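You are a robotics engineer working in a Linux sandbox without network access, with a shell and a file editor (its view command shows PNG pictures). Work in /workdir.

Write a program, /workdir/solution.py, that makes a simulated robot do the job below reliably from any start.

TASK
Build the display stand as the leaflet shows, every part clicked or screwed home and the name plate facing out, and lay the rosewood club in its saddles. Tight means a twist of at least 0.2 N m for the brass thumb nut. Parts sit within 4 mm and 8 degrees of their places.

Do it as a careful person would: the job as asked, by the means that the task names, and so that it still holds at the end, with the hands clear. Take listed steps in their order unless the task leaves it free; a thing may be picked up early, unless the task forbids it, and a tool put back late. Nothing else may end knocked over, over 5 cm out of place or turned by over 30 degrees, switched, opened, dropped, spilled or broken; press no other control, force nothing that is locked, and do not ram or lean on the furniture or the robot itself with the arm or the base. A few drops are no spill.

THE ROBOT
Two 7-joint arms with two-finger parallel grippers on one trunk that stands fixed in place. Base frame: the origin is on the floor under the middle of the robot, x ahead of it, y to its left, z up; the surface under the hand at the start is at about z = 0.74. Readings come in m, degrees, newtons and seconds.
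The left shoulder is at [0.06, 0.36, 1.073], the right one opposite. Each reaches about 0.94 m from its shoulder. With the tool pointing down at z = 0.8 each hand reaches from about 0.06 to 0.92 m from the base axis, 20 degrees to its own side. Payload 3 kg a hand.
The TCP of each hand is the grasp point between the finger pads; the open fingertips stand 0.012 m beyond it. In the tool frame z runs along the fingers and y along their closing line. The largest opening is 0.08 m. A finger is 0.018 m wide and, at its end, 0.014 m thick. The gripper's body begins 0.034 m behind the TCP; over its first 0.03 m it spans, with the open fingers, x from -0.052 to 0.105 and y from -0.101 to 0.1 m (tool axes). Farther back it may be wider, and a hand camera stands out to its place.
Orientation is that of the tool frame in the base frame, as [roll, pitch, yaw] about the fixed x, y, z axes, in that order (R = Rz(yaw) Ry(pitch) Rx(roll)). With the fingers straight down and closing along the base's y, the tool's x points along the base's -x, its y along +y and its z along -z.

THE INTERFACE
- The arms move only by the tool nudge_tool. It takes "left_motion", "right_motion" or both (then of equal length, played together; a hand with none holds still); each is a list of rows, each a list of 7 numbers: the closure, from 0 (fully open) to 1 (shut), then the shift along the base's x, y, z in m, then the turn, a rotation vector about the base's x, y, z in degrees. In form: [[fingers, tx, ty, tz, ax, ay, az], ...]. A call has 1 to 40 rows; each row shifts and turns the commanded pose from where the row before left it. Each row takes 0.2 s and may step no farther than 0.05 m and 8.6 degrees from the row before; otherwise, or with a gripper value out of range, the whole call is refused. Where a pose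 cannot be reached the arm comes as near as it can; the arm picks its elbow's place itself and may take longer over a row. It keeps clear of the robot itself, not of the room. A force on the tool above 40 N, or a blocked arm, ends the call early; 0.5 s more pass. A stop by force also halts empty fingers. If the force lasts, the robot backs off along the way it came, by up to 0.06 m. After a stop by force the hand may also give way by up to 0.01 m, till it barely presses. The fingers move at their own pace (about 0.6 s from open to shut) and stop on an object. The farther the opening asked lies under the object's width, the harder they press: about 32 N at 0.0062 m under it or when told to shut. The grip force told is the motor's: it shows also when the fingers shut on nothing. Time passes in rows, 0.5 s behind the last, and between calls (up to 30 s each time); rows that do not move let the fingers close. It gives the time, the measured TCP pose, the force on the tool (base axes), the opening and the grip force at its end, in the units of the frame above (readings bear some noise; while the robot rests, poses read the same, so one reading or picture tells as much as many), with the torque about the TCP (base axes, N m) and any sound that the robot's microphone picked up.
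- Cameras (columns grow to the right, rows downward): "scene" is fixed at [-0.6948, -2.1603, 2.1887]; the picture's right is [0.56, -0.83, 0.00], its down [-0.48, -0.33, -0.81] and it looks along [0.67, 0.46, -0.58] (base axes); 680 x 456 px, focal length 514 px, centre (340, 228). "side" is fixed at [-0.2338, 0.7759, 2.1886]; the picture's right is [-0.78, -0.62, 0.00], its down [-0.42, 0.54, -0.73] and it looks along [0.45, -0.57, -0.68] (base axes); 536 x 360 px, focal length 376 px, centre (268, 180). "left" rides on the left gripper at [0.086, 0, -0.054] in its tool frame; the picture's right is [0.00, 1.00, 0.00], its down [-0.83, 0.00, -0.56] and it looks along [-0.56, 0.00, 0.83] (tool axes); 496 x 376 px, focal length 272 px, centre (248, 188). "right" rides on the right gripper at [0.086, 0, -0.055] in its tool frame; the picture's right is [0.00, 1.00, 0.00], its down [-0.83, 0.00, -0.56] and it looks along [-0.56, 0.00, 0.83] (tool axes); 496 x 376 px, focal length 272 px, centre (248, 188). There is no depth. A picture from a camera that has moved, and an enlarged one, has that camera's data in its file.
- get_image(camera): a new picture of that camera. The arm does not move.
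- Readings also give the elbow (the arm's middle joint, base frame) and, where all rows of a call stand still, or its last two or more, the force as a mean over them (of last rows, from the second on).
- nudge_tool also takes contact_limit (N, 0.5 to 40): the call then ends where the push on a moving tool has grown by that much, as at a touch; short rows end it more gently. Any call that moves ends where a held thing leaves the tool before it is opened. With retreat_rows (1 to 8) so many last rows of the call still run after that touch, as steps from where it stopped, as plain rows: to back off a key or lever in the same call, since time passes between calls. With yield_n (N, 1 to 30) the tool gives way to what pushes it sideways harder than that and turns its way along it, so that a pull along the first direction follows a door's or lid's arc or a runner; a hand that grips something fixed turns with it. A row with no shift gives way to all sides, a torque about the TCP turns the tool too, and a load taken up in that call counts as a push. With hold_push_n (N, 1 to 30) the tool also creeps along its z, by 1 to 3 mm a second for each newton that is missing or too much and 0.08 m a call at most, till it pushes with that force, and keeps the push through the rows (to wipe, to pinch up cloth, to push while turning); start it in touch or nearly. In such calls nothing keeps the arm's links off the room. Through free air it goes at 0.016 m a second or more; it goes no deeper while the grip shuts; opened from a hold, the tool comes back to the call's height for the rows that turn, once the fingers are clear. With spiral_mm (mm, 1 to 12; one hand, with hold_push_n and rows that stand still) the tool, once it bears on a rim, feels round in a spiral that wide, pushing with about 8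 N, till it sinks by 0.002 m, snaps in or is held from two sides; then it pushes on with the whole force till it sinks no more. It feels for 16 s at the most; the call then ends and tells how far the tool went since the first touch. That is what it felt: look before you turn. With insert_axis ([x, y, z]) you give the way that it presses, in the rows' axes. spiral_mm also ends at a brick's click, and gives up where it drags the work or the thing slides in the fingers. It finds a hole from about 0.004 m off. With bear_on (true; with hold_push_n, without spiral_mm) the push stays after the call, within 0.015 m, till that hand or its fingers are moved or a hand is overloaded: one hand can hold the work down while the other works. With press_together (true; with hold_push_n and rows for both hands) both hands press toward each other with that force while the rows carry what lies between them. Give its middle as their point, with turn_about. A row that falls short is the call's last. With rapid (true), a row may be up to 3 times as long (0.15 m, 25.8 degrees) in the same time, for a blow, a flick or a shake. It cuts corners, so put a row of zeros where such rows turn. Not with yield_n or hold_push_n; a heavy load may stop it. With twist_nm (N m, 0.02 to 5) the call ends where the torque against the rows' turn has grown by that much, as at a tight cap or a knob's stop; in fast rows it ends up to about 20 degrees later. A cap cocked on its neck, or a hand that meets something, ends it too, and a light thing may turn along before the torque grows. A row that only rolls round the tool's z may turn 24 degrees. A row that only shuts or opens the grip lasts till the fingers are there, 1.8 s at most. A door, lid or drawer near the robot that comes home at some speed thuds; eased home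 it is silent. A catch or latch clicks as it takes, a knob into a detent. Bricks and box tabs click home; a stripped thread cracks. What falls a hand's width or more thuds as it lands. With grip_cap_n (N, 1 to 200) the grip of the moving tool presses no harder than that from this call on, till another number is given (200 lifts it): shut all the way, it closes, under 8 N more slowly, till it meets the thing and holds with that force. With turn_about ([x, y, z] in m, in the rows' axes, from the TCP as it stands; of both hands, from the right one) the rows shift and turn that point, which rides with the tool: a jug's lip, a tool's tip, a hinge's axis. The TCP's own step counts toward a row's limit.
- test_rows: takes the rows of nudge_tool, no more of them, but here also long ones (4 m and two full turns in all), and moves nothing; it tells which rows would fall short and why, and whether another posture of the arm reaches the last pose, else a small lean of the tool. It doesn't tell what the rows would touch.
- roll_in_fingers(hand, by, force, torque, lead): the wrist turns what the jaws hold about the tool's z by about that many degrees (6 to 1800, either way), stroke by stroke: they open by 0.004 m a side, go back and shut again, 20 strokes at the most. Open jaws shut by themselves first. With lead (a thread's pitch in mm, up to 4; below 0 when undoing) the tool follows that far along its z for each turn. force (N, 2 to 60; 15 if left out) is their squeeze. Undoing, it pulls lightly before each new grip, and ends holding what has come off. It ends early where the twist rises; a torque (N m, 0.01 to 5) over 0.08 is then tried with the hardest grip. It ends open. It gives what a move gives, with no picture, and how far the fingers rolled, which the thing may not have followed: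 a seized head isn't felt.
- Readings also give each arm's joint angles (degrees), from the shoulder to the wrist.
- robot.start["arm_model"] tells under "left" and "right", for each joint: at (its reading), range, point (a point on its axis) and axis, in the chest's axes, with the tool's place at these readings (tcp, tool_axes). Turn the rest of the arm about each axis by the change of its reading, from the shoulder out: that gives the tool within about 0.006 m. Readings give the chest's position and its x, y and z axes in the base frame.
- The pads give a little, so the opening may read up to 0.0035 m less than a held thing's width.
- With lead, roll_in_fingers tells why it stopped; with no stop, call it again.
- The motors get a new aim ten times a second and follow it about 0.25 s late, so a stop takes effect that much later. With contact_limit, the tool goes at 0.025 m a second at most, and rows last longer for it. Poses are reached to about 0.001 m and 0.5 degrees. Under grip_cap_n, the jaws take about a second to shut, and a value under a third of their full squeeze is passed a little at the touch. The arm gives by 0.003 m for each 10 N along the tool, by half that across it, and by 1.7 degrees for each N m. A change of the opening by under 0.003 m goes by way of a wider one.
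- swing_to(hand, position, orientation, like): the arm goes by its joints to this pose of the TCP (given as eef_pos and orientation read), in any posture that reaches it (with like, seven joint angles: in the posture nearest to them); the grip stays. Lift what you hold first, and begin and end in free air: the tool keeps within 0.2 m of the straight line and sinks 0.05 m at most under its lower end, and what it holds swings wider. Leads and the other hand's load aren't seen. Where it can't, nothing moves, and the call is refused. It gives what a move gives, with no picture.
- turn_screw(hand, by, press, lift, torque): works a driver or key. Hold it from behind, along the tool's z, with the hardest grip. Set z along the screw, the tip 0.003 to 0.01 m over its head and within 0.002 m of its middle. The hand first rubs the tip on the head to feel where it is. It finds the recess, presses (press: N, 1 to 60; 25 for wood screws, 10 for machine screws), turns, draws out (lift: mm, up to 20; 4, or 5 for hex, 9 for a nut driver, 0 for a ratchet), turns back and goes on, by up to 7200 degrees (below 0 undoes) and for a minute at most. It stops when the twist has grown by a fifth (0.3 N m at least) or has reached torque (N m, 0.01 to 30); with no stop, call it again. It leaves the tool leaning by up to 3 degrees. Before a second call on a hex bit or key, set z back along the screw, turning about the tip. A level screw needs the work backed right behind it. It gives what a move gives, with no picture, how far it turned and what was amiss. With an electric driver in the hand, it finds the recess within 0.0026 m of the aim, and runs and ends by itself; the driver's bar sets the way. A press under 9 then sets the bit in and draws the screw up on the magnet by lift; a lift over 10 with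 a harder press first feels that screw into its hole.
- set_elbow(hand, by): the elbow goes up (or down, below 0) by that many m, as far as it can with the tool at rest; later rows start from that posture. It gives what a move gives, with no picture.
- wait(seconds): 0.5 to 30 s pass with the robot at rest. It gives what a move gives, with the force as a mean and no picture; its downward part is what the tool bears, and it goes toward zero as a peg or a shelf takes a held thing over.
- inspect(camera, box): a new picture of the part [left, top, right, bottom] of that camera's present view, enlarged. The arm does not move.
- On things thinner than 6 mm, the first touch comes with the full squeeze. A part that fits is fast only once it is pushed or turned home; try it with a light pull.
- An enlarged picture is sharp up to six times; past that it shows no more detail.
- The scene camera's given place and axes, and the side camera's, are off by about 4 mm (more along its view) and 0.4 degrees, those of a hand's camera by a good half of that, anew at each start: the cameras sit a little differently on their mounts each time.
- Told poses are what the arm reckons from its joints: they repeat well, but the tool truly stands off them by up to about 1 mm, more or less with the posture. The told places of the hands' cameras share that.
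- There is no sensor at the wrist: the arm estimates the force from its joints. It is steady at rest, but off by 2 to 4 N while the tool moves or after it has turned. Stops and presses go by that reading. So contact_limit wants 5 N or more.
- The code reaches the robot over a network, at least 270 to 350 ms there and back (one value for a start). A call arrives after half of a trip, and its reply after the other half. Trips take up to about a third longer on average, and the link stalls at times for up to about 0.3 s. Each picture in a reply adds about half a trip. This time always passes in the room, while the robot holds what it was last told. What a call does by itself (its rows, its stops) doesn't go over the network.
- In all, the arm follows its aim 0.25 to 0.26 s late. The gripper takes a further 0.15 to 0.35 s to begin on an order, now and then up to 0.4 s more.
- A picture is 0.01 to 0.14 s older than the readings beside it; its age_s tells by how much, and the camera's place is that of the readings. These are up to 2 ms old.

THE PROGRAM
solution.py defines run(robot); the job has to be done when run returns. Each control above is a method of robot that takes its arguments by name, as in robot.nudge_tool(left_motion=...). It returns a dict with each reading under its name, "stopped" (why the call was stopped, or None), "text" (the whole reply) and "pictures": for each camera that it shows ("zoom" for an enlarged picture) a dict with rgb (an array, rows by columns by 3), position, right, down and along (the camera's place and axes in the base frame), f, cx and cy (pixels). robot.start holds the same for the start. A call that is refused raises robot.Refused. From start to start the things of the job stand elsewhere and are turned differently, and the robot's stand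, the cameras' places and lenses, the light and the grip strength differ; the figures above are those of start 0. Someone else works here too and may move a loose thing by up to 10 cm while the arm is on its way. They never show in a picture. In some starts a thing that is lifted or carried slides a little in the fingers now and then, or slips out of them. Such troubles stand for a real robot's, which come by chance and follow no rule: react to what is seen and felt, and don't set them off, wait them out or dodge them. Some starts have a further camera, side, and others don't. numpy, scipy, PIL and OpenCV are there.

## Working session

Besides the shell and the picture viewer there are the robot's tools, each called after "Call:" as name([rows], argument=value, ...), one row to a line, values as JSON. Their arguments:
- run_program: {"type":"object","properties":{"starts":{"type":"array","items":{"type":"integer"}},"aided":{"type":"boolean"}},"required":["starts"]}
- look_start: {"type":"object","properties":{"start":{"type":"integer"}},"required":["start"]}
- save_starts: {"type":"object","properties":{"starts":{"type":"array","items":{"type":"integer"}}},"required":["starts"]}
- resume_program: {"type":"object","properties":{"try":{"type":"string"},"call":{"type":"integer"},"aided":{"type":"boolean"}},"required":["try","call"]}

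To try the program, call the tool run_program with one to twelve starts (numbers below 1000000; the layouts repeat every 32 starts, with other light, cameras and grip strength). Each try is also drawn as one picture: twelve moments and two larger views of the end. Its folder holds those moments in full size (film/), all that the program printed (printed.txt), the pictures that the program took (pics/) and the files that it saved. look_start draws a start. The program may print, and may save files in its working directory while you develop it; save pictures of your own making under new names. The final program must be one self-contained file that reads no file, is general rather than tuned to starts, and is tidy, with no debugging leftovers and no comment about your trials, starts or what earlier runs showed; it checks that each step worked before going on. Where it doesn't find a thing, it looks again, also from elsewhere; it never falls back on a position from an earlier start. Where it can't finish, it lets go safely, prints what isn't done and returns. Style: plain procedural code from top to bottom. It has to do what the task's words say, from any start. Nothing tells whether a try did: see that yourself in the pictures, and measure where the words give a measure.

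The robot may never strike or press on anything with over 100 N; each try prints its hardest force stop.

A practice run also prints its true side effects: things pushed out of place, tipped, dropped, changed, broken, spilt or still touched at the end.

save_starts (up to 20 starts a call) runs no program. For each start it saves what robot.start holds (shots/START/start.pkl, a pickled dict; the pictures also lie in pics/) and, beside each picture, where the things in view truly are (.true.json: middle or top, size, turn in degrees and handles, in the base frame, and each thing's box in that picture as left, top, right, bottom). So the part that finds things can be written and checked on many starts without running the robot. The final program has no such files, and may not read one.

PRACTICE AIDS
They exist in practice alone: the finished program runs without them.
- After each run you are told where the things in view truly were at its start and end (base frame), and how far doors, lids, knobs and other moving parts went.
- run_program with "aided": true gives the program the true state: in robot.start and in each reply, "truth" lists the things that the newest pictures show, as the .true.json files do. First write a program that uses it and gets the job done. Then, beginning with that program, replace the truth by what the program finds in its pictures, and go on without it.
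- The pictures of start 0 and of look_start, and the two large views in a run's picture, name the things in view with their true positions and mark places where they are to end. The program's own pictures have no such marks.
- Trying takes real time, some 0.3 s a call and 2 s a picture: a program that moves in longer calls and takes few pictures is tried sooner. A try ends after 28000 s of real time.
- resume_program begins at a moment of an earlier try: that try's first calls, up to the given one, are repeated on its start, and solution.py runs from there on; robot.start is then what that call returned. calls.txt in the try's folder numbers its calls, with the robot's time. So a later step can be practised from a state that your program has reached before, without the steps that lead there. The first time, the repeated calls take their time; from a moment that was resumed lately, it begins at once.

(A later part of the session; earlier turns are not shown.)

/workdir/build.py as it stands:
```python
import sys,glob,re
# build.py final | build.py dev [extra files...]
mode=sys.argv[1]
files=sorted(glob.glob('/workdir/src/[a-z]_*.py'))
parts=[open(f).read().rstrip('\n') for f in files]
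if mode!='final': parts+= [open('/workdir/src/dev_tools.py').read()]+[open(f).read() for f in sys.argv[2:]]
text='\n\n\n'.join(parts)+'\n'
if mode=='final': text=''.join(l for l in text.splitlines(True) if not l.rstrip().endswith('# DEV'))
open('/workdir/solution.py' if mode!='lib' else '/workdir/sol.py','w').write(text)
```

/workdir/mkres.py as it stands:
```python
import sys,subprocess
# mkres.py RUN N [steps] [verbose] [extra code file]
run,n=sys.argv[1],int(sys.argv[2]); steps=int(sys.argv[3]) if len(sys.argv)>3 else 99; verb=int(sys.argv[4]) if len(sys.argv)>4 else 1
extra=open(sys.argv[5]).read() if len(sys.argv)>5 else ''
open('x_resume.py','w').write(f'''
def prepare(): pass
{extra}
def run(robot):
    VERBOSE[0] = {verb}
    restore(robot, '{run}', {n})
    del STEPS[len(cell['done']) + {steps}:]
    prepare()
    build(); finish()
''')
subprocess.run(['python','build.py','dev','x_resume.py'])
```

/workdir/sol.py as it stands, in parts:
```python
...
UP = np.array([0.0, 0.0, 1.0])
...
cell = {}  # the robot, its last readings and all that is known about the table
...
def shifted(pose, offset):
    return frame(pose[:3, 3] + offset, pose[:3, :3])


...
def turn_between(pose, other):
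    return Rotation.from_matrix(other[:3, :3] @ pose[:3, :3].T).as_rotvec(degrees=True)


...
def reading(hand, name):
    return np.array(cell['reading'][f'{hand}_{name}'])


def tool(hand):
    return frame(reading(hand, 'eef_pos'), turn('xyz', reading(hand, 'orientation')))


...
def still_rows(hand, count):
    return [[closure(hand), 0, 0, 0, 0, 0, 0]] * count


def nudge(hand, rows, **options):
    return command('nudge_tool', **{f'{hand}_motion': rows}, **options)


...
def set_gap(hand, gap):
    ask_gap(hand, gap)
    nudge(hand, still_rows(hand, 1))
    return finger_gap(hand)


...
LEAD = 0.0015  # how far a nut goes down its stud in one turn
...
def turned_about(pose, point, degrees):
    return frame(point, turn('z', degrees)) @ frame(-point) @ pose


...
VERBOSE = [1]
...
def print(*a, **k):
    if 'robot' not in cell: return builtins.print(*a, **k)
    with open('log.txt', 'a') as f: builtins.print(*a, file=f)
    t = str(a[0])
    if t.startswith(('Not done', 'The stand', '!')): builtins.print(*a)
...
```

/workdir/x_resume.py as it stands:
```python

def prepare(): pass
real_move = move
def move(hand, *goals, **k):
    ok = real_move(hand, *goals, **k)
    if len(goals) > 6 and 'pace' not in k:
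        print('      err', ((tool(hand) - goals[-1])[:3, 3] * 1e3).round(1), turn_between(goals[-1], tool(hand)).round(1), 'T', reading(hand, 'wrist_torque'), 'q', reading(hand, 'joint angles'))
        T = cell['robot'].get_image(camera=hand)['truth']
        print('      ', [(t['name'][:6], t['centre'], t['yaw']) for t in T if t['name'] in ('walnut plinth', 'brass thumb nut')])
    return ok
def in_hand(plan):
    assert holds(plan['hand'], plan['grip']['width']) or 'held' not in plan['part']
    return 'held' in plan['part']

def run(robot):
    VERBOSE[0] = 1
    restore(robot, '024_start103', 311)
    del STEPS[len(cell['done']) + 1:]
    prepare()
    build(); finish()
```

```bash
cd /workdir && grep -v snapshot runs/025_start103/log.txt | cut -c1-200 | head -110
```

```text
STEP nut (-85, 12, 17) 742.6
  plan left seat 0.7 [ 0.5529 -0.1175  0.7402] [-90.  -0.   0.] [0.789  0.0666 0.7809] [-85.   0.  -0.] 0
        truth brass thumb nut [0.553, -0.117, 0.748] yaw -78.0 tilt 0
      look nut v60 share 0.89 rating 0.89 moved [ 0.   0.4 -0. ] [ 0.  0. -0.]
      look nut v61 share 0.86 rating 0.86 moved [-0.  -0.2  0.1] [ 0.  0. -0.]
    carry 27 heights [36, 58, 58, 56, 51, 64, 75]
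! SLID nut 0.74 0.88
      held nut v62 share 0.88 rating 0.88 moved [-1.   0.6  0.9] [ 0.4 -2.5  0. ]
      stand plinth v62 share 0.70 rating 0.70 moved [ 0.2  0.3 -0.6] [ 0.1 -0.3  0.4]
      held nut v64 share 0.91 rating 0.91 moved [-0.2 -0.1 -0.1] [-0.2  0.5  0. ]
      stand plinth v64 share 0.65 rating 0.65 moved [0.  0.  0.3] [-0.   0.   0.2]
    #328 777.1 nudge l contac=6 [788.4  65.3 801.6] F [ 0.6  0.6 -0.5] gap 25.7 | stopped in row 4 (left hand): TOUCH
    strokes 100 40 8.6
      err [-0.1 -0.7  0.4] [-0.2  0.2  0.3] T [ 0.16 -0.17 -0.14] q [   6.6   68.1   28.4   56.1  -30.9   60.8 -150.5]
       [('walnut', [0.784, -0.02, 0.764], -85.0), ('brass ', [0.789, 0.066, 0.796], 152.0), ('brass ', [0.804, -0.103, 0.789], 133.0)]
      err [ 0.4  1.3 -0.4] [-0.   0.3 -0.3] T [ 0.01  0.22 -0.13] q [ 17.9  69.6   8.5  47.   -9.1  65.8 -19.7]
       [('walnut', [0.784, -0.02, 0.764], -85.0), ('brass ', [0.789, 0.066, 0.796], 152.0), ('brass ', [0.804, -0.103, 0.789], 133.0)]
      err [ 0.2 -0.2 -0.2] [-0.4 -0.3 -0.1] T [ 0.19 -0.08 -0.2 ] q [   6.8   67.5   27.3   57.2  -29.9   59.3 -151.1]
       [('walnut', [0.784, -0.019, 0.764], -85.0), ('brass ', [0.788, 0.067, 0.795], 11.0), ('brass ', [0.803, -0.103, 0.789], 133.0)]
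      err [ 0.  -0.2 -0. ] [ 0.  -0.1 -0.1] T [ 0.05  0.17 -0.14] q [ 18.6  69.1   7.2  47.9  -7.9  64.9 -19.7]
       [('walnut', [0.784, -0.019, 0.764], -85.0), ('brass ', [0.788, 0.067, 0.795], 11.0), ('brass ', [0.803, -0.103, 0.789], 133.0)]
      err [-1.1 -0.1 -0.2] [-0.1 -0.1 -0. ] T [ 0.17 -0.12 -0.21] q [   7.5   67.2   26.1   57.3  -28.9   59.4 -151.3]
       [('walnut', [0.784, -0.019, 0.764], -85.0), ('brass ', [0.788, 0.067, 0.795], -129.0), ('brass ', [0.804, -0.102, 0.789], 133.0)]
      err [ 0.1 -0.4 -0.4] [-0.2 -0.2  0.2] T [ 0.13  0.07 -0.11] q [ 17.7  69.2   9.   48.2  -9.6  64.6 -18.9]
       [('walnut', [0.784, -0.019, 0.764], -85.0), ('brass ', [0.788, 0.067, 0.795], -129.0), ('brass ', [0.804, -0.102, 0.789], 133.0)]
      err [-0.  -0.2 -0.4] [-0.  -0.1 -0.3] T [ 0.15 -0.03 -0.16] q [   7.    67.8   27.3   56.8  -30.2   59.8 -151.1]
       [('walnut', [0.784, -0.019, 0.764], -85.0), ('brass ', [0.789, 0.067, 0.794], 91.0), ('brass ', [0.804, -0.102, 0.789], 133.0)]
      err [-0.3 -0.5 -0.7] [-0.1 -0.   0.2] T [ 0.22  0.15 -0.23] q [ 18.4  69.3   7.5  47.9  -8.   64.8 -19.5]
       [('walnut', [0.784, -0.019, 0.764], -85.0), ('brass ', [0.789, 0.067, 0.794], 91.0), ('brass ', [0.804, -0.102, 0.789], 133.0)]
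      err [ 0.3 -0.4 -0.5] [0.  0.1 0.1] T [ 0.1   0.04 -0.15] q [   7.8   67.9   26.1   56.   -28.9   60.2 -151.3]
       [('walnut', [0.784, -0.019, 0.764], -85.0), ('brass ', [0.789, 0.067, 0.794], -49.0), ('brass ', [0.804, -0.103, 0.789], 133.0)]
      err [ 0.4 -0.4 -0.7] [ 0.1 -0.1 -0.2] T [ 0.09  0.03 -0.15] q [ 19.   69.7   6.4  47.1  -7.2  65.2 -20.1]
       [('walnut', [0.784, -0.019, 0.764], -85.0), ('brass ', [0.789, 0.067, 0.794], -49.0), ('brass ', [0.804, -0.103, 0.789], 133.0)]
      err [-0.6 -0.1 -0.5] [-0.  -0.2  0. ] T [ 0.1 -0.1 -0.3] q [   6.8   67.9   27.7   56.9  -30.7   59.7 -150.7]
       [('walnut', [0.784, -0.019, 0.764], -85.0), ('brass ', [0.788, 0.067, 0.793], 171.0), ('brass ', [0.804, -0.102, 0.789], 133.0)]
      err [-0.7 -0.4 -0.5] [-0.2 -0.2  0.2] T [ 0.37  0.02 -0.17] q [ 18.2  68.9   7.9  48.8  -8.5  64.1 -19.3]
       [('walnut', [0.784, -0.019, 0.764], -85.0), ('brass ', [0.788, 0.067, 0.793], 171.0), ('brass ', [0.804, -0.102, 0.789], 133.0)]
      err [-0.4 -0.1 -0.5] [-0.  -0.1 -0.1] T [ 0.17  0.22 -0.14] q [   7.4   67.7   26.4   56.8  -29.4   59.5 -151.2]
       [('walnut', [0.784, -0.019, 0.764], -85.0), ('brass ', [0.788, 0.067, 0.793], 31.0), ('brass ', [0.803, -0.103, 0.789], 133.0)]
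      err [-0.1 -0.1  0.5] [-0.1  0.1  0.3] T [ 0.19  0.11 -0.06] q [ 18.8  69.6   6.7  47.4  -7.3  65.1 -19.6]
       [('walnut', [0.784, -0.019, 0.764], -85.0), ('brass ', [0.788, 0.067, 0.793], 30.0), ('brass ', [0.803, -0.103, 0.789], 133.0)]
      err [-1.1 -0.1  0.1] [ 0.1 -0.  -0.1] T [ 0.2  -0.15 -0.08] q [   6.9   68.1   27.7   56.5  -30.7   60.1 -150.8]
       [('walnut', [0.784, -0.019, 0.764], -85.0), ('brass ', [0.788, 0.067, 0.792], -110.0), ('brass ', [0.803, -0.103, 0.789], 133.0)]
      err [ 1.5 -0.3  0.3] [-0.   0.1  0. ] T [0.33 0.21 0.  ] q [ 18.3  70.7   8.1  45.5  -8.7  66.1 -19.6]
       [('walnut', [0.784, -0.019, 0.764], -85.0), ('brass ', [0.788, 0.067, 0.792], -110.0), ('brass ', [0.803, -0.103, 0.789], 133.0)]
      err [-0.9  0.7  0.4] [-0.3  0.2  0.1] T [ 0.24  0.04 -0.32] q [   7.1   67.9   26.9   56.6  -29.4   59.8 -151.2]
       [('walnut', [0.785, -0.018, 0.764], -85.0), ('brass ', [0.789, 0.067, 0.792], 109.0), ('brass ', [0.804, -0.102, 0.789], 133.0)]
      err [ 0.7  0.4 -0. ] [-0.   0.1 -0.1] T [ 0.11  0.11 -0.15] q [ 18.6  70.2   7.1  46.4  -7.8  65.5 -20. ]
       [('walnut', [0.785, -0.018, 0.764], -85.0), ('brass ', [0.789, 0.067, 0.792], 109.0), ('brass ', [0.804, -0.102, 0.789], 133.0)]
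      err [0.1 0.6 0.2] [-0.1  0.  -0. ] T [ 0.08 -0.18 -0.2 ] q [   7.7   67.8   25.9   56.5  -28.7   59.5 -151.5]
       [('walnut', [0.785, -0.018, 0.764], -85.0), ('brass ', [0.789, 0.068, 0.791], -30.0), ('brass ', [0.804, -0.102, 0.789], 133.0)]
      err [ 0.3 -0.1 -0.1] [-0.1 -0.1 -0.2] T [ 0.31 -0.03 -0.06] q [ 19.1  69.6   6.1  47.6  -6.7  64.6 -20.3]
       [('walnut', [0.785, -0.018, 0.764], -85.0), ('brass ', [0.789, 0.068, 0.791], -30.0), ('brass ', [0.804, -0.102, 0.789], 133.0)]
      err [-0.2  0.4  0. ] [ 0.2 -0.2 -0.1] T [ 0.1  -0.16 -0.06] q [   8.2   67.6   25.    56.8  -28.2   59.1 -151.5]
       [('walnut', [0.784, -0.018, 0.764], -85.0), ('brass ', [0.789, 0.067, 0.791], -170.0), ('brass ', [0.804, -0.102, 0.789], 133.0)]
      err [-0.3 -0.6  0.5] [ 0.  -0.3  0.2] T [ 0.35  0.04 -0.19] q [ 19.6  69.3   5.2  48.2  -5.9  64.2 -20. ]
       [('walnut', [0.784, -0.018, 0.764], -85.0), ('brass ', [0.789, 0.067, 0.791], -170.0), ('brass ', [0.804, -0.102, 0.789], 133.0)]
      err [-0.7 -0.1  0.5] [-0.2 -0.1 -0.3] T [ 0.25  0.11 -0.27] q [   8.2   67.4   24.8   57.1  -27.5   58.7 -152. ]
       [('walnut', [0.784, -0.019, 0.764], -85.0), ('brass ', [0.788, 0.067, 0.79], 49.0), ('brass ', [0.803, -0.102, 0.789], 133.0)]
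      err [ 0.   0.  -0.2] [-0.3  0.3  0. ] T [ 0.31  0.08 -0.04] q [ 19.5  70.1   5.2  46.7  -5.4  65.2 -20.7]
       [('walnut', [0.784, -0.019, 0.764], -85.0), ('brass ', [0.788, 0.067, 0.79], 49.0), ('brass ', [0.803, -0.102, 0.789], 133.0)]
      err [-0.5  0.   0.1] [-0.2  0.2 -0.1] T [ 0.2  -0.05 -0.06] q [   8.5   67.8   24.5   56.2  -27.    59.4 -152.3]
       [('walnut', [0.784, -0.019, 0.764], -85.0), ('brass ', [0.789, 0.067, 0.79], -90.0), ('brass ', [0.804, -0.102, 0.789], 133.0)]
      err [-0.5 -0.4 -0.3] [-0.1  0.2  0.1] T [ 0.09  0.2  -0.08] q [ 19.8  70.2   4.8  46.7  -5.1  65.1 -20.5]
       [('walnut', [0.784, -0.019, 0.764], -85.0), ('brass ', [0.789, 0.067, 0.79], -91.0), ('brass ', [0.804, -0.102, 0.789], 133.0)]
      err [ 0.4 -0.3  0.3] [-0.3 -0.2  0.3] T [ 0.2  -0.13  0.  ] q [   8.6   67.6   24.1   56.6  -26.8   58.7 -151.8]
       [('walnut', [0.784, -0.019, 0.764], -85.0), ('brass ', [0.788, 0.067, 0.789], 147.0), ('brass ', [0.803, -0.102, 0.789], 133.0)]
      err [-0.3 -0.5 -0.3] [-0.4  0.1  0. ] T [ 0.18  0.18 -0.23] q [ 19.8  69.9   4.5  47.3  -4.8  64.6 -20.7]
       [('walnut', [0.784, -0.019, 0.764], -85.0), ('brass ', [0.788, 0.067, 0.789], 147.0), ('brass ', [0.803, -0.102, 0.789], 133.0)]
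      err [-0.2  0.   0.9] [-0.1  0.1  0.2] T [-0.05 -0.15  0.08] q [   8.8   67.7   24.    56.2  -26.6   59.1 -152.1]
       [('walnut', [0.784, -0.019, 0.764], -85.0), ('brass ', [0.788, 0.067, 0.789], 147.0), ('brass ', [0.803, -0.102, 0.789], 133.0)]
      err [-0.2 -0.1 -0. ] [-0.   0.1  0. ] T [ 0.3   0.19 -0.03] q [ 20.   70.2   4.3  46.8  -4.8  65.  -20.7]
       [('walnut', [0.784, -0.019, 0.764], -85.0), ('brass ', [0.788, 0.067, 0.789], 147.0), ('brass ', [0.803, -0.102, 0.789], 133.0)]
      err [0.5 0.1 0.3] [ 0.1 -0.1  0.2] T [ 0.2  -0.2  -0.07] q [   9.1   67.8   23.6   56.   -26.5   59.1 -152. ]
       [('walnut', [0.784, -0.018, 0.764], -85.0), ('brass ', [0.788, 0.067, 0.789], 140.0), ('brass ', [0.803, -0.102, 0.789], 133.0)]
      err [ 0.   0.5 -0.2] [-0.1  0.1 -0.3] T [ 0.11  0.09 -0.13] q [ 20.   70.    4.1  47.1  -4.6  64.7 -21.1]
       [('walnut', [0.784, -0.018, 0.764], -85.0), ('brass ', [0.788, 0.067, 0.789], 140.0), ('brass ', [0.803, -0.102, 0.789], 133.0)]
      err [-0.7  0.5 -0.2] [-0.3  0.   0.6] T [-0.01 -0.07 -0.05] q [   8.8   67.4   23.6   57.   -26.2   58.5 -151.7]
        truth silver washer [0.791, 0.068, 0.776] yaw 116.0 tilt 0
       [('walnut', [0.785, -0.018, 0.764], -85.0), ('brass ', [0.791, 0.067, 0.789], 134.0), ('brass ', [0.804, -0.102, 0.789], 133.0)]
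      err [ 0.   0.6 -0. ] [-0.1 -0.4  0.1] T [ 0.18  0.09 -0.24] q [ 20.2  69.2   3.7  48.8  -4.4  63.4 -20.7]
       [('walnut', [0.785, -0.018, 0.764], -85.0), ('brass ', [0.791, 0.067, 0.789], 134.0), ('brass ', [0.804, -0.102, 0.789], 133.0)]
      err [-0.6  0.1  0.2] [ 0.1 -0.5  0.1] T [-0.02  0.22 -0.08] q [   9.1   67.    23.1   57.5  -26.4   57.9 -151.8]
       [('walnut', [0.784, -0.019, 0.764], -85.0), ('brass ', [0.789, 0.067, 0.789], 134.0), ('brass ', [0.803, -0.102, 0.789], 133.0)]
      err [ 0.1 -0.7 -0.3] [-0.1 -0.1  0. ] T [ 0.37  0.35 -0.06] q [ 20.3  69.9   3.7  47.4  -4.2  64.3 -20.9]
       [('walnut', [0.784, -0.019, 0.764], -85.0), ('brass ', [0.789, 0.067, 0.789], 134.0), ('brass ', [0.803, -0.102, 0.789], 133.0)]
      err [0.2 0.2 0.1] [-0.  -0.2  0.4] T [-0.08 -0.11  0.05] q [   9.2   67.5   23.1   56.6  -26.    58.5 -151.9]
       [('walnut', [0.784, -0.019, 0.764], -85.0), ('brass ', [0.788, 0.067, 0.789], 133.0), ('brass ', [0.803, -0.102, 0.789], 133.0)]
      err [-0.7 -0.4 -0.2] [-0.3 -0.   0.3] T [ 0.09  0.   -0.19] q [ 20.3  69.7   3.7  47.7  -4.   64.3 -20.7]
       [('walnut', [0.784, -0.019, 0.764], -85.0), ('brass ', [0.788, 0.067, 0.789], 133.0), ('brass ', [0.803, -0.102, 0.789], 133.0)]
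      err [ 0.2  0.3 -0. ] [-0.  -0.2  0.2] T [-0.16  0.01  0.08] q [   9.2   67.5   23.1   56.6  -26.1   58.6 -152.1]
       [('walnut', [0.784, -0.018, 0.764], -85.0), ('brass ', [0.789, 0.067, 0.789], 132.0), ('brass ', [0.803, -0.102, 0.789], 133.0)]
      err [-0.6 -1.1  0.1] [-0.1 -0.  -0.3] T [ 0.18  0.06 -0.23] q [ 20.3  69.8   3.7  47.4  -4.1  64.4 -21.2]
       [('walnut', [0.784, -0.018, 0.764], -85.0), ('brass ', [0.789, 0.067, 0.789], 132.0), ('brass ', [0.803, -0.102, 0.789], 133.0)]
    last twist [0.42 0.04 0.27] 39.6
        truth silver washer [0.802, -0.102, 0.776] yaw -151.0 tilt 0
      screwed nut v65 share 0.77 rating 0.77 moved [-0.2 -0.5  0.9] [ 0. -0. -0.]
      stand plinth v66 share 0.62 rating 0.62 moved [-0.6 -1.8 -0.2] [ 0.1  0.1 -0.8]
      seated nut v67 share 0.91 rating 0.91 moved [0.  0.1 1.3] [ 0.6 -0.6  0. ]
The stand is built and the club is on it.
```

```bash
cd /workdir && cat > x_watch.py <<'EOF'
def screw_tight(plan, home):
    hand, part, width = plan['hand'], plan['part'], plan['grip']['width']
    first, axis = tool(hand), part['pose'][:3, 3]
    height = part['pose'][2, 3] - home[2, 3]
    def pose_at(angle, sink): return shifted(turned_about(first, axis, angle), -min(sink, height) * UP)
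    def stroke(start, end, sink, further, **options):
        count = abs(end - start) // 7 + 2
        return move(hand, *map(pose_at, np.linspace(start, end, count)[1:], np.linspace(sink, sink + further, count)[1:]), **options)
    sink = total = 0
    stroke(0, 30, 0, 0)
    for k in range(26):
        back = 30; ahead = -100 if k < 12 else -20
        gain = (back - ahead) / 360 * LEAD
        stroke(back, ahead, sink, gain, settle=2); sink += gain; total += back - ahead
        T = [reading(hand, 'wrist_torque')[2]]
        for i in range(2):
            r = nudge(hand, still_rows(hand, 3)); T.append(reading(hand, 'wrist_torque')[2])
        if k == 0: print(r['text'])
        set_gap(hand, width + 0.007); T.append(reading(hand, 'wrist_torque')[2])
        for i in range(2):
            nudge(hand, still_rows(hand, 3)); T.append(reading(hand, 'wrist_torque')[2])
        tr = cell['robot'].get_image(camera=hand)['truth']
        print(total, np.array(T), [(t['centre'], t['yaw']) for t in tr if t['name'] in ('walnut plinth', 'brass thumb nut')][:2])
        stroke(ahead, back, sink, 0)
        set_gap(hand, 0)
    return True
EOF
python mkres.py 024_start103 311 1 1 x_watch.py
```

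```text
(no output)
```

Call:
resume_program(try="024_start103", call=311, aided=true)

```text
start 103: the program ran to its end; ended at 1232 s after 257 calls; force stops 0; side effects: none; picture: runs/026_start103/film.png
truly, at the start (base frame, m): walnut plinth middle [0.784, -0.02, 0.764], turned -84.0 degrees; red leather panel middle [0.733, -0.33, 0.755], turned 0.0 degrees; wooden token middle [0.517, 0.207, 0.751], turned 163.0 degrees; silver washer middle [0.912, -0.316, 0.744], turned 112.0 degrees; name plate middle [0.593, 0.352, 0.764], turned -90.0 degrees; silver washer middle [0.668, -0.401, 0.748], turned -154.0 degrees; rosewood club middle [0.608, -0.01, 0.774], turned -90.0 degrees; slim pillar middle [0.626, 0.333, 0.781], turned -85.0 degrees; brass thumb nut middle [0.64, -0.533, 0.748], turned -123.0 degrees; brass thumb nut middle [0.766, -0.532, 0.748], turned 45.0 degrees; silver concho middle [0.573, -0.319, 0.757], turned 150.0 degrees; stout pillar middle [0.729, 0.515, 0.777], turned -82.0 degrees; small saddle middle [0.733, 0.402, 0.756], turned -90.0 degrees; silver concho middle [0.575, -0.498, 0.753], turned -86.0 degrees; large saddle middle [0.723, 0.32, 0.756], turned -90.0 degrees; brass tray middle [0.708, -0.372, 0.747], turned -90.0 degrees
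truly, at the end (base frame, m): walnut plinth middle [0.784, -0.016, 0.764], turned -85.0 degrees; red leather panel middle [0.796, -0.015, 0.768], turned 95.0 degrees; wooden token middle [0.517, 0.207, 0.751], turned 163.0 degrees; silver washer middle [0.788, 0.07, 0.776], turned 116.0 degrees; name plate middle [0.593, 0.352, 0.764], turned -90.0 degrees; silver washer middle [0.803, -0.099, 0.776], turned -151.0 degrees; rosewood club middle [0.608, -0.01, 0.774], turned -90.0 degrees; slim pillar middle [0.626, 0.333, 0.781], turned -85.0 degrees; brass thumb nut middle [0.788, 0.07, 0.789], turned 135.0 degrees; brass thumb nut middle [0.803, -0.099, 0.789], turned 133.0 degrees; silver concho middle [0.573, -0.319, 0.757], turned 150.0 degrees; stout pillar middle [0.729, 0.515, 0.777], turned -82.0 degrees; small saddle middle [0.733, 0.402, 0.756], turned -90.0 degrees; silver concho middle [0.575, -0.498, 0.753], turned -86.0 degrees; large saddle middle [0.723, 0.32, 0.756], turned -90.0 degrees
! SLID nut 0.72 0.89
The stand is built and the club is on it.
```

```bash
cd /workdir && grep -v "snapshot\|truth " runs/026_start103/log.txt | cut -c1-170 | tail -58
```

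```text
    carry 27 heights [36, 59, 58, 57, 52, 60, 76]
! SLID nut 0.72 0.89
      held nut v62 share 0.89 rating 0.89 moved [-0.4  0.2  1.1] [ 0.2 -2.5  0. ]
      stand plinth v62 share 0.71 rating 0.71 moved [ 0.3  0.4 -0.3] [ 0.1 -0.3  0.4]
      held nut v64 share 0.90 rating 0.90 moved [-0.2 -0.  -0. ] [-0.1  0.5  0. ]
      stand plinth v64 share 0.63 rating 0.63 moved [-0.2  0.1 -0.1] [0.  0.1 0.2]
    #328 776.9 nudge l contac=6 [788.6  66.3 802. ] F [ 0.3  1.5 -0.7] gap 25.7 | stopped in row 3 (left hand): TOUCH
time_s: 787.0
left_eef_pos: [0.7878, 0.0662, 0.8016]
left_orientation: [-179.5, -1.8, -4.1]
left_ft_force: [-0.3, -1.0, -3.6]
left_mean force: [-0.21, -0.91, -3.6]
left_wrist_torque: [0.09, -0.07, -0.13]
left_finger_gap: 0.0257
left_grasp_force: 40.0
left_joint angles: [7.0, 68.1, 27.9, 55.8, -31.0, 60.7, -150.4]
left_elbow: [0.3732, 0.283, 1.1229]
right_eef_pos: [0.3602, -0.6, 1.0201]
right_orientation: [179.8, 0.0, -179.8]
right_ft_force: [0.0, 4.1, -1.8]
right_mean force: [-0.18, 4.02, -1.83]
right_wrist_torque: [-0.4, 0.12, 0.17]
right_finger_gap: 0.0362
right_grasp_force: 0.1
right_joint angles: [-29.1, -25.3, -9.6, 152.3, -5.0, 52.9, -34.9]
right_elbow: [-0.001, -0.342, 1.3928]
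left joints allow a turn about the tool's z of: [60.0, -290.0]
chest position: [-0.0, -0.0001, 1.073]
chest axes: [[1.0, 0.0, -0.0001], [0.0, 1.0, 0.0], [0.0001, 0.0, 1.0]]
130 [-0.15 -0.15 -0.13 -0.18 -0.15 -0.15] [([0.784, -0.019, 0.764], -85.0), ([0.789, 0.067, 0.796], 161.0)]
260 [-0.13 -0.11 -0.13 -0.13 -0.13 -0.14] [([0.784, -0.019, 0.764], -85.0), ([0.788, 0.067, 0.795], 32.0)]
390 [-0.13 -0.15 -0.17 -0.26 -0.27 -0.26] [([0.784, -0.019, 0.764], -85.0), ([0.788, 0.067, 0.795], -98.0)]
520 [-0.13 -0.11 -0.11 -0.17 -0.13 -0.14] [([0.784, -0.018, 0.764], -85.0), ([0.789, 0.067, 0.794], 132.0)]
650 [-0.07 -0.05 -0.05 -0.08 -0.06 -0.03] [([0.784, -0.018, 0.764], -85.0), ([0.789, 0.067, 0.794], 1.0)]
780 [-0.11 -0.12 -0.07 -0.08 -0.04 -0.03] [([0.784, -0.018, 0.764], -85.0), ([0.789, 0.067, 0.793], -129.0)]
910 [-0.2  -0.13 -0.13 -0.2  -0.22 -0.22] [([0.784, -0.018, 0.764], -85.0), ([0.789, 0.067, 0.793], 102.0)]
1040 [-0.31 -0.32 -0.3  -0.25 -0.26 -0.23] [([0.784, -0.018, 0.764], -85.0), ([0.789, 0.067, 0.793], -28.0)]
1170 [-0.08 -0.08 -0.09 -0.14 -0.13 -0.17] [([0.784, -0.018, 0.764], -85.0), ([0.788, 0.067, 0.792], -158.0)]
1300 [-0.08 -0.09 -0.18 -0.14 -0.13 -0.13] [([0.784, -0.018, 0.764], -85.0), ([0.789, 0.067, 0.792], 73.0)]
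1430 [-0.08  0.02  0.06  0.06  0.06  0.12] [([0.784, -0.018, 0.764], -85.0), ([0.789, 0.067, 0.791], -56.0)]
1560 [-0.39 -0.24 -0.33 -0.23 -0.25 -0.23] [([0.784, -0.018, 0.764], -85.0), ([0.789, 0.067, 0.791], 174.0)]
1610 [-0.04 -0.02 -0.08 -0.16 -0.14 -0.13] [([0.784, -0.018, 0.764], -85.0), ([0.789, 0.067, 0.791], 124.0)]
1660 [-0.11 -0.06  0.02 -0.06 -0.04 -0.06] [([0.784, -0.018, 0.764], -85.0), ([0.789, 0.068, 0.79], 74.0)]
1710 [-0.21 -0.22 -0.15 -0.07 -0.05 -0.02] [([0.784, -0.018, 0.764], -85.0), ([0.789, 0.068, 0.79], 24.0)]
1760 [-0.25 -0.22 -0.17 -0.15 -0.15 -0.16] [([0.784, -0.018, 0.764], -85.0), ([0.789, 0.068, 0.79], -26.0)]
1810 [-0.17 -0.2  -0.18 -0.15 -0.15 -0.16] [([0.784, -0.018, 0.764], -85.0), ([0.789, 0.068, 0.79], -77.0)]
1860 [-0.07 -0.08 -0.13 -0.12 -0.13 -0.11] [([0.784, -0.018, 0.764], -85.0), ([0.788, 0.068, 0.79], -126.0)]
1910 [-0.21 -0.21 -0.11 -0.15 -0.15 -0.15] [([0.784, -0.018, 0.764], -85.0), ([0.789, 0.068, 0.79], -177.0)]
1960 [-0.12 -0.25 -0.19 -0.13 -0.1  -0.12] [([0.784, -0.018, 0.764], -85.0), ([0.788, 0.068, 0.789], 146.0)]
2010 [ 0.02  0.02 -0.11 -0.09 -0.13 -0.15] [([0.785, -0.017, 0.764], -85.0), ([0.789, 0.069, 0.789], 139.0)]
2060 [-0.17 -0.2  -0.11 -0.04 -0.07 -0.09] [([0.784, -0.016, 0.764], -85.0), ([0.788, 0.069, 0.789], 139.0)]
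2110 [-0.04  0.08  0.04 -0.01 -0.01 -0.03] [([0.784, -0.016, 0.764], -85.0), ([0.789, 0.07, 0.789], 136.0)]
2160 [ 0.11 -0.1   0.13 -0.1  -0.14 -0.14] [([0.784, -0.016, 0.764], -85.0), ([0.789, 0.07, 0.789], 135.0)]
2210 [ 0.25  0.2  -0.13 -0.15 -0.16 -0.17] [([0.784, -0.016, 0.764], -85.0), ([0.788, 0.07, 0.789], 135.0)]
2260 [ 0.1  -0.1   0.03 -0.11 -0.13 -0.13] [([0.784, -0.016, 0.764], -85.0), ([0.788, 0.07, 0.789], 135.0)]
      stand plinth v65 share 0.62 rating 0.62 moved [-3.4 -1.4 -0.3] [ 0.   0.1 -0.7]
      seated nut v66 share 0.91 rating 0.91 moved [-0.1  0.1  1.3] [ 0.5 -0.5  0. ]
The stand is built and the club is on it.
```

```bash
cd /workdir && cat x_nut.py | head -50; tail -30 runs/020_start66/log.txt | cut -c1-220; ls src
```

```text
def run(robot):
    cell.update(robot=Spy(robot), reading=robot.start, things=[], closure={'left': 0.5, 'right': 0.5})
    h = min(HANDS, key=lambda h: tool(h)[2, 3]); VERBOSE[0] = 0
    def st(tag, r, pic=False):
        t = ''
        if pic:
            T = robot.get_image(camera=h)['truth']
            t = [(x['name'][:1], x['centre'], x['yaw']) for x in T if x['name'] == 'walnut plinth' or ('nut' in x['name'] and np.hypot(*(np.array(x['centre'][:2]) - tool(h)[:2, 3])) < 0.02)]
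        print(tag, (tool(h)[:3, 3] * 1e3).round(1), 'yaw', reading(h, 'orientation')[2], 'F', reading(h, 'ft_force'), 'T', reading(h, 'wrist_torque')[2], reading(h, 'grasp_force'), (r['stopped'] or '')[:16], [l for l in r['text'].split('\n') if 'heard' in l], t)
    def roll(by, dz=0, step=20, **o):
        n = int(np.ceil(abs(by) / step))
        return nudge(h, [[cell['closure'][h], 0, 0, dz / n, 0, 0, -by / n]] * n, **o)
    cell['shoulder'] = {hand: np.array(robot.start['chest position']) + (0.06, 0.36 * SIDE[hand], 0) for hand in HANDS}
    p0 = tool(h)
    for lim in (10, 15, 20, 25, 30, 36):
        set_gap(h, 0.036); move(h, shifted(p0, 0.004 * UP), pace=0.004); set_gap(h, 0); st('  at', cell['reading'])
        st(f'push {lim}', nudge(h, [[1, 0, 0, -0.002, 0, 0, 0]] * 5, contact_limit=lim))
    set_gap(h, 0.036); move(h, shifted(p0, 0.005 * UP), pace=0.004); set_gap(h, 0)
    for k in range(10): st('step', nudge(h, [[1, 0, 0, -0.001, 0, 0, 0]] + still_rows(h, 3)))
    set_gap(h, 0.036)
go left True [0.4213 0.0005 1.0507] [  19.7   -3.5    6.1  148.6  111.4   75.9 -102.7] [0.116  0.3308 1.3928]
go right True [ 0.4209 -0.1298  1.0503] [  -1.4   -9.2    5.6  155.5   94.    88.3 -101.3] [ 0.0908 -0.3531  1.3979]
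under plate 56
under plate 57
      held plate v58 share 0.96 rating 0.96 moved [0.2 0.7 0.1] [-0.1  0.  -0.3]
    #219 514.2 nudge l contac=6 [428.5 494.8 778.3] F [ 1.3 -0.6 -0.1] gap 5.7 | stopped in row 7 (left hand): TOUCH
      look slim pillar v59 share 0.74 rating 0.74 moved [ 0.2 -0.6 -0.2] [ 0.  -0.  -0.4]
      look slim pillar v60 share 0.73 rating 0.73 moved [-0.  -0.2  0. ] [-0.  -0.   0.3]
go left True [ 0.4205 -0.0006  1.0503] [  43.7   -3.8  -17.5  148.7  111.5   74.3 -103.2] [0.1192 0.3376 1.394 ]
go right True [ 0.419  -0.1302  1.0494] [   3.3   -9.3    0.9  155.9   93.7   87.7 -101.5] [ 0.0899 -0.3571  1.3981]
under slim pillar 61
under slim pillar 62
      held slim pillar v63 share 0.68 rating 0.68 moved [-0.3  0.5 -0.1] [0.2 0.3 0. ]
    #244 577.3 nudge l contac=6 [768.7 396.4 794.6] F [0.8 1.4 0.3] gap 29.7 | stopped in row 6 (left hand): TOUCH
      look small saddle v64 share 0.73 rating 0.71 moved [-0.7 -0.1 -0.1] [ 0.   0.  -0.2]
      look small saddle v65 share 0.84 rating 0.76 moved [-0.3 -0.4 -0.3] [ 0.   0.  -0.1]
go left True [0.4201 0.0013 1.0507] [  70.8   -5.2  -44.6  148.7  110.    72.4 -103.7] [0.125  0.351  1.3932]
go right True [ 0.4189 -0.1299  1.0492] [   6.1   -9.3   -1.8  155.9   93.7   87.2 -101.7] [ 0.0912 -0.3592  1.3981]
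under small saddle 66
under small saddle 67
      held small saddle v68 share 0.96 rating 0.96 moved [-0.6  0.3  0. ] [-0.3  0.1  0.1]
    #269 643.2 nudge l contac=6 [751.5 598.6 752.1] F [ 0.2 -0.1 -0.2] gap 29.7 | stopped in row 7 (left hand): TOUCH
      look large saddle v69 share 0.94 rating 0.94 moved [-0.3 -0.4 -0. ] [ 0. -0. -0.]
      look large saddle v70 share 0.92 rating 0.92 moved [ 0.3 -0.3  0.1] [ 0. -0.  0.]
go left True [0.4207 0.0002 1.0501] [  77.4   -5.4  -51.1  148.5  110.2   72.2 -104.3] [0.1272 0.353  1.3919]
go right True [ 0.4199 -0.13    1.0508] [   9.1   -9.4   -4.8  155.7   93.3   86.8 -101.5] [ 0.09  -0.362  1.398]
under large saddle 71
under large saddle 72
      held large saddle v73 share 0.91 rating 0.91 moved [ 0.5  0.1 -0. ] [ 0.  -0.1 -0.1]
    #294 704.9 nudge l contac=6 [558.7 461.8 759.6] F [0.  0.4 0.7] gap 55.7 | stopped in row 6 (left hand): TOUCH
a_frames.py
b_shapes.py
c_arms.py
d_vision.py
dev_tools.py
e_finding.py
f_planning.py
g_looking.py
h_steps.py
```

```bash
cd /workdir && cat > x_watch.py <<'EOF'
def screw_tight(plan, home):
    VERBOSE[0] = 0
    hand, part, width = plan['hand'], plan['part'], plan['grip']['width']
    first, axis = tool(hand), part['pose'][:3, 3]
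    height = part['pose'][2, 3] - home[2, 3]
    def pose_at(angle, sink): return shifted(turned_about(first, axis, angle), -min(sink, height) * UP)
    def stroke(start, end, sink, further, step=7, **options):
        count = int(abs(end - start) // step + 2)
        return move(hand, *map(pose_at, np.linspace(start, end, count)[1:], np.linspace(sink, sink + further, count)[1:]), **options)
    def angle(): return turn_between(first, tool(hand))[2]
    def show(tag):
        T = reading(hand, 'wrist_torque')[2]; st = cell['reading']['stopped']
        tr = cell['robot'].get_image(camera=hand)['truth']
        print(tag, round(angle(), 1), T, (st or '')[:20], [(t['centre'][:2], t['yaw']) for t in tr if t['name'] in ('walnut plinth', 'brass thumb nut')][:2])
    sink = total = 0
    stroke(0, 30, 0, 0)
    for k in range(29):
        back = 30; ahead = -100 if k < 12 else -20
        lim = (0.2, 0.3, 0.4)[k % 3]
        gain = (back - ahead) / 360 * LEAD
        stroke(back, ahead, sink, gain, step=7 if k < 12 else 3, settle=2, **({} if k < 12 else dict(twist_nm=lim)))
        total += back - angle(); sink = total / 360 * LEAD
        if k >= 11: show(f'{total:.0f} lim {lim}')
        set_gap(hand, width + 0.007)
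        stroke(angle(), back, sink, 0)
        set_gap(hand, 0)
    for k in range(12):
        move(hand, pose_at(30 + 1.5 * (k + 1), sink), settle=0); show('undo')
    return True
EOF
python mkres.py 024_start103 311 1 1 x_watch.py
```

```text
(no output)
```

Call:
resume_program(try="024_start103", call=311, aided=true)

```text
start 103: the program ran to its end; ended at 1114 s after 181 calls; force stops 0; side effects: none; picture: runs/027_start103/film.png
truly, at the start (base frame, m): walnut plinth middle [0.784, -0.02, 0.764], turned -84.0 degrees; red leather panel middle [0.733, -0.33, 0.755], turned 0.0 degrees; wooden token middle [0.517, 0.207, 0.751], turned 163.0 degrees; silver washer middle [0.912, -0.316, 0.744], turned 112.0 degrees; name plate middle [0.593, 0.352, 0.764], turned -90.0 degrees; silver washer middle [0.668, -0.401, 0.748], turned -154.0 degrees; rosewood club middle [0.608, -0.01, 0.774], turned -90.0 degrees; slim pillar middle [0.626, 0.333, 0.781], turned -85.0 degrees; brass thumb nut middle [0.64, -0.533, 0.748], turned -123.0 degrees; brass thumb nut middle [0.766, -0.532, 0.748], turned 45.0 degrees; silver concho middle [0.573, -0.319, 0.757], turned 150.0 degrees; stout pillar middle [0.729, 0.515, 0.777], turned -82.0 degrees; small saddle middle [0.733, 0.402, 0.756], turned -90.0 degrees; silver concho middle [0.575, -0.498, 0.753], turned -86.0 degrees; large saddle middle [0.723, 0.32, 0.756], turned -90.0 degrees; brass tray middle [0.708, -0.372, 0.747], turned -90.0 degrees
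truly, at the end (base frame, m): walnut plinth middle [0.783, -0.017, 0.764], turned -85.0 degrees; red leather panel middle [0.796, -0.016, 0.768], turned 95.0 degrees; wooden token middle [0.517, 0.207, 0.751], turned 163.0 degrees; silver washer middle [0.788, 0.068, 0.776], turned 119.0 degrees; name plate middle [0.593, 0.352, 0.764], turned -90.0 degrees; silver washer middle [0.803, -0.101, 0.776], turned -151.0 degrees; rosewood club middle [0.608, -0.01, 0.774], turned -90.0 degrees; slim pillar middle [0.626, 0.333, 0.781], turned -85.0 degrees; brass thumb nut middle [0.788, 0.068, 0.789], turned 157.0 degrees; brass thumb nut middle [0.803, -0.101, 0.789], turned 133.0 degrees; silver concho middle [0.573, -0.319, 0.757], turned 150.0 degrees; stout pillar middle [0.729, 0.515, 0.777], turned -82.0 degrees; small saddle middle [0.733, 0.402, 0.756], turned -90.0 degrees; silver concho middle [0.575, -0.498, 0.753], turned -86.0 degrees; large saddle middle [0.723, 0.32, 0.756], turned -90.0 degrees
! SLID nut 0.73 0.85
The stand is built and the club is on it.
```

```bash
cd /workdir && grep -v "snapshot\|truth " runs/027_start103/log.txt | cut -c1-170 | tail -34
```

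```text
    #328 776.7 nudge l contac=6 [788.6  65.9 801.6] F [ 0.7  0.4 -0.1] gap 25.7 | stopped in row 3 (left hand): TOUCH
1559 lim 0.4 -99.9 -0.05  [([0.784, -0.018], -85.0), ([0.789, 0.068], 173.0)]
1566 lim 0.2 23.1 0.02 stopped in row 4 (le [([0.783, -0.018], -85.0), ([0.788, 0.067], 166.0)]
1616 lim 0.3 -19.7 0.12  [([0.784, -0.018], -85.0), ([0.788, 0.067], 118.0)]
1666 lim 0.4 -20.0 0.08  [([0.784, -0.018], -85.0), ([0.788, 0.067], 68.0)]
1692 lim 0.2 3.8 0.26 stopped in row 10 (l [([0.784, -0.018], -85.0), ([0.788, 0.067], 42.0)]
1742 lim 0.3 -20.3 -0.19  [([0.784, -0.018], -85.0), ([0.789, 0.067], -8.0)]
1792 lim 0.4 -19.8 -0.11  [([0.783, -0.018], -85.0), ([0.788, 0.067], -58.0)]
1833 lim 0.2 -10.6 0.21 stopped in row 15 (l [([0.783, -0.018], -85.0), ([0.788, 0.067], -98.0)]
1883 lim 0.3 -19.9 -0.21  [([0.784, -0.018], -85.0), ([0.788, 0.068], -149.0)]
1933 lim 0.4 -19.9 0.05  [([0.784, -0.018], -85.0), ([0.789, 0.068], 162.0)]
1959 lim 0.2 3.3 -0.42 stopped in row 10 (l [([0.783, -0.018], -85.0), ([0.788, 0.068], 144.0)]
1961 lim 0.3 28.6 0.32 stopped in row 3 (le [([0.783, -0.018], -85.0), ([0.788, 0.068], 141.0)]
1963 lim 0.4 27.5 -0.23 stopped in row 3 (le [([0.783, -0.018], -85.0), ([0.788, 0.068], 138.0)]
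1965 lim 0.2 28.3 -0.11 stopped in row 3 (le [([0.783, -0.018], -85.0), ([0.788, 0.068], 139.0)]
1967 lim 0.3 28.2 -0.03 stopped in row 2 (le [([0.783, -0.018], -85.0), ([0.788, 0.068], 139.0)]
1970 lim 0.4 27.0 -0.1 stopped in row 3 (le [([0.783, -0.018], -85.0), ([0.788, 0.068], 139.0)]
1971 lim 0.2 28.4 -0.07 stopped in row 2 (le [([0.783, -0.018], -85.0), ([0.788, 0.068], 139.0)]
1973 lim 0.3 28.2 -0.34 stopped in row 2 (le [([0.784, -0.018], -85.0), ([0.788, 0.068], 139.0)]
undo 30.6 -0.51  [([0.783, -0.018], -85.0), ([0.788, 0.068], 140.0)]
undo 33.1 -0.35  [([0.783, -0.018], -85.0), ([0.788, 0.068], 142.0)]
undo 34.5 -0.17  [([0.783, -0.018], -85.0), ([0.788, 0.068], 143.0)]
undo 36.3 -0.42  [([0.783, -0.018], -85.0), ([0.788, 0.068], 145.0)]
undo 37.2 -0.3  [([0.783, -0.017], -85.0), ([0.788, 0.068], 146.0)]
undo 39.2 -0.19  [([0.783, -0.017], -85.0), ([0.788, 0.068], 148.0)]
undo 40.6 -0.16  [([0.783, -0.017], -85.0), ([0.788, 0.068], 149.0)]
undo 42.0 -0.07  [([0.783, -0.017], -85.0), ([0.788, 0.068], 150.0)]
undo 43.5 -0.26  [([0.783, -0.017], -85.0), ([0.788, 0.068], 152.0)]
undo 45.0 -0.23  [([0.783, -0.017], -85.0), ([0.788, 0.068], 153.0)]
undo 46.5 -0.24  [([0.783, -0.017], -85.0), ([0.788, 0.068], 155.0)]
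undo 48.3 -0.23  [([0.783, -0.017], -85.0), ([0.788, 0.068], 157.0)]
      stand plinth v65 share 0.70 rating 0.70 moved [-1.6 -0.9  0.2] [-0.   0.  -0.5]
      seated nut v66 share 0.93 rating 0.93 moved [ 0.1 -0.2  1.2] [ 0.7 -0.5  0. ]
The stand is built and the club is on it.
```

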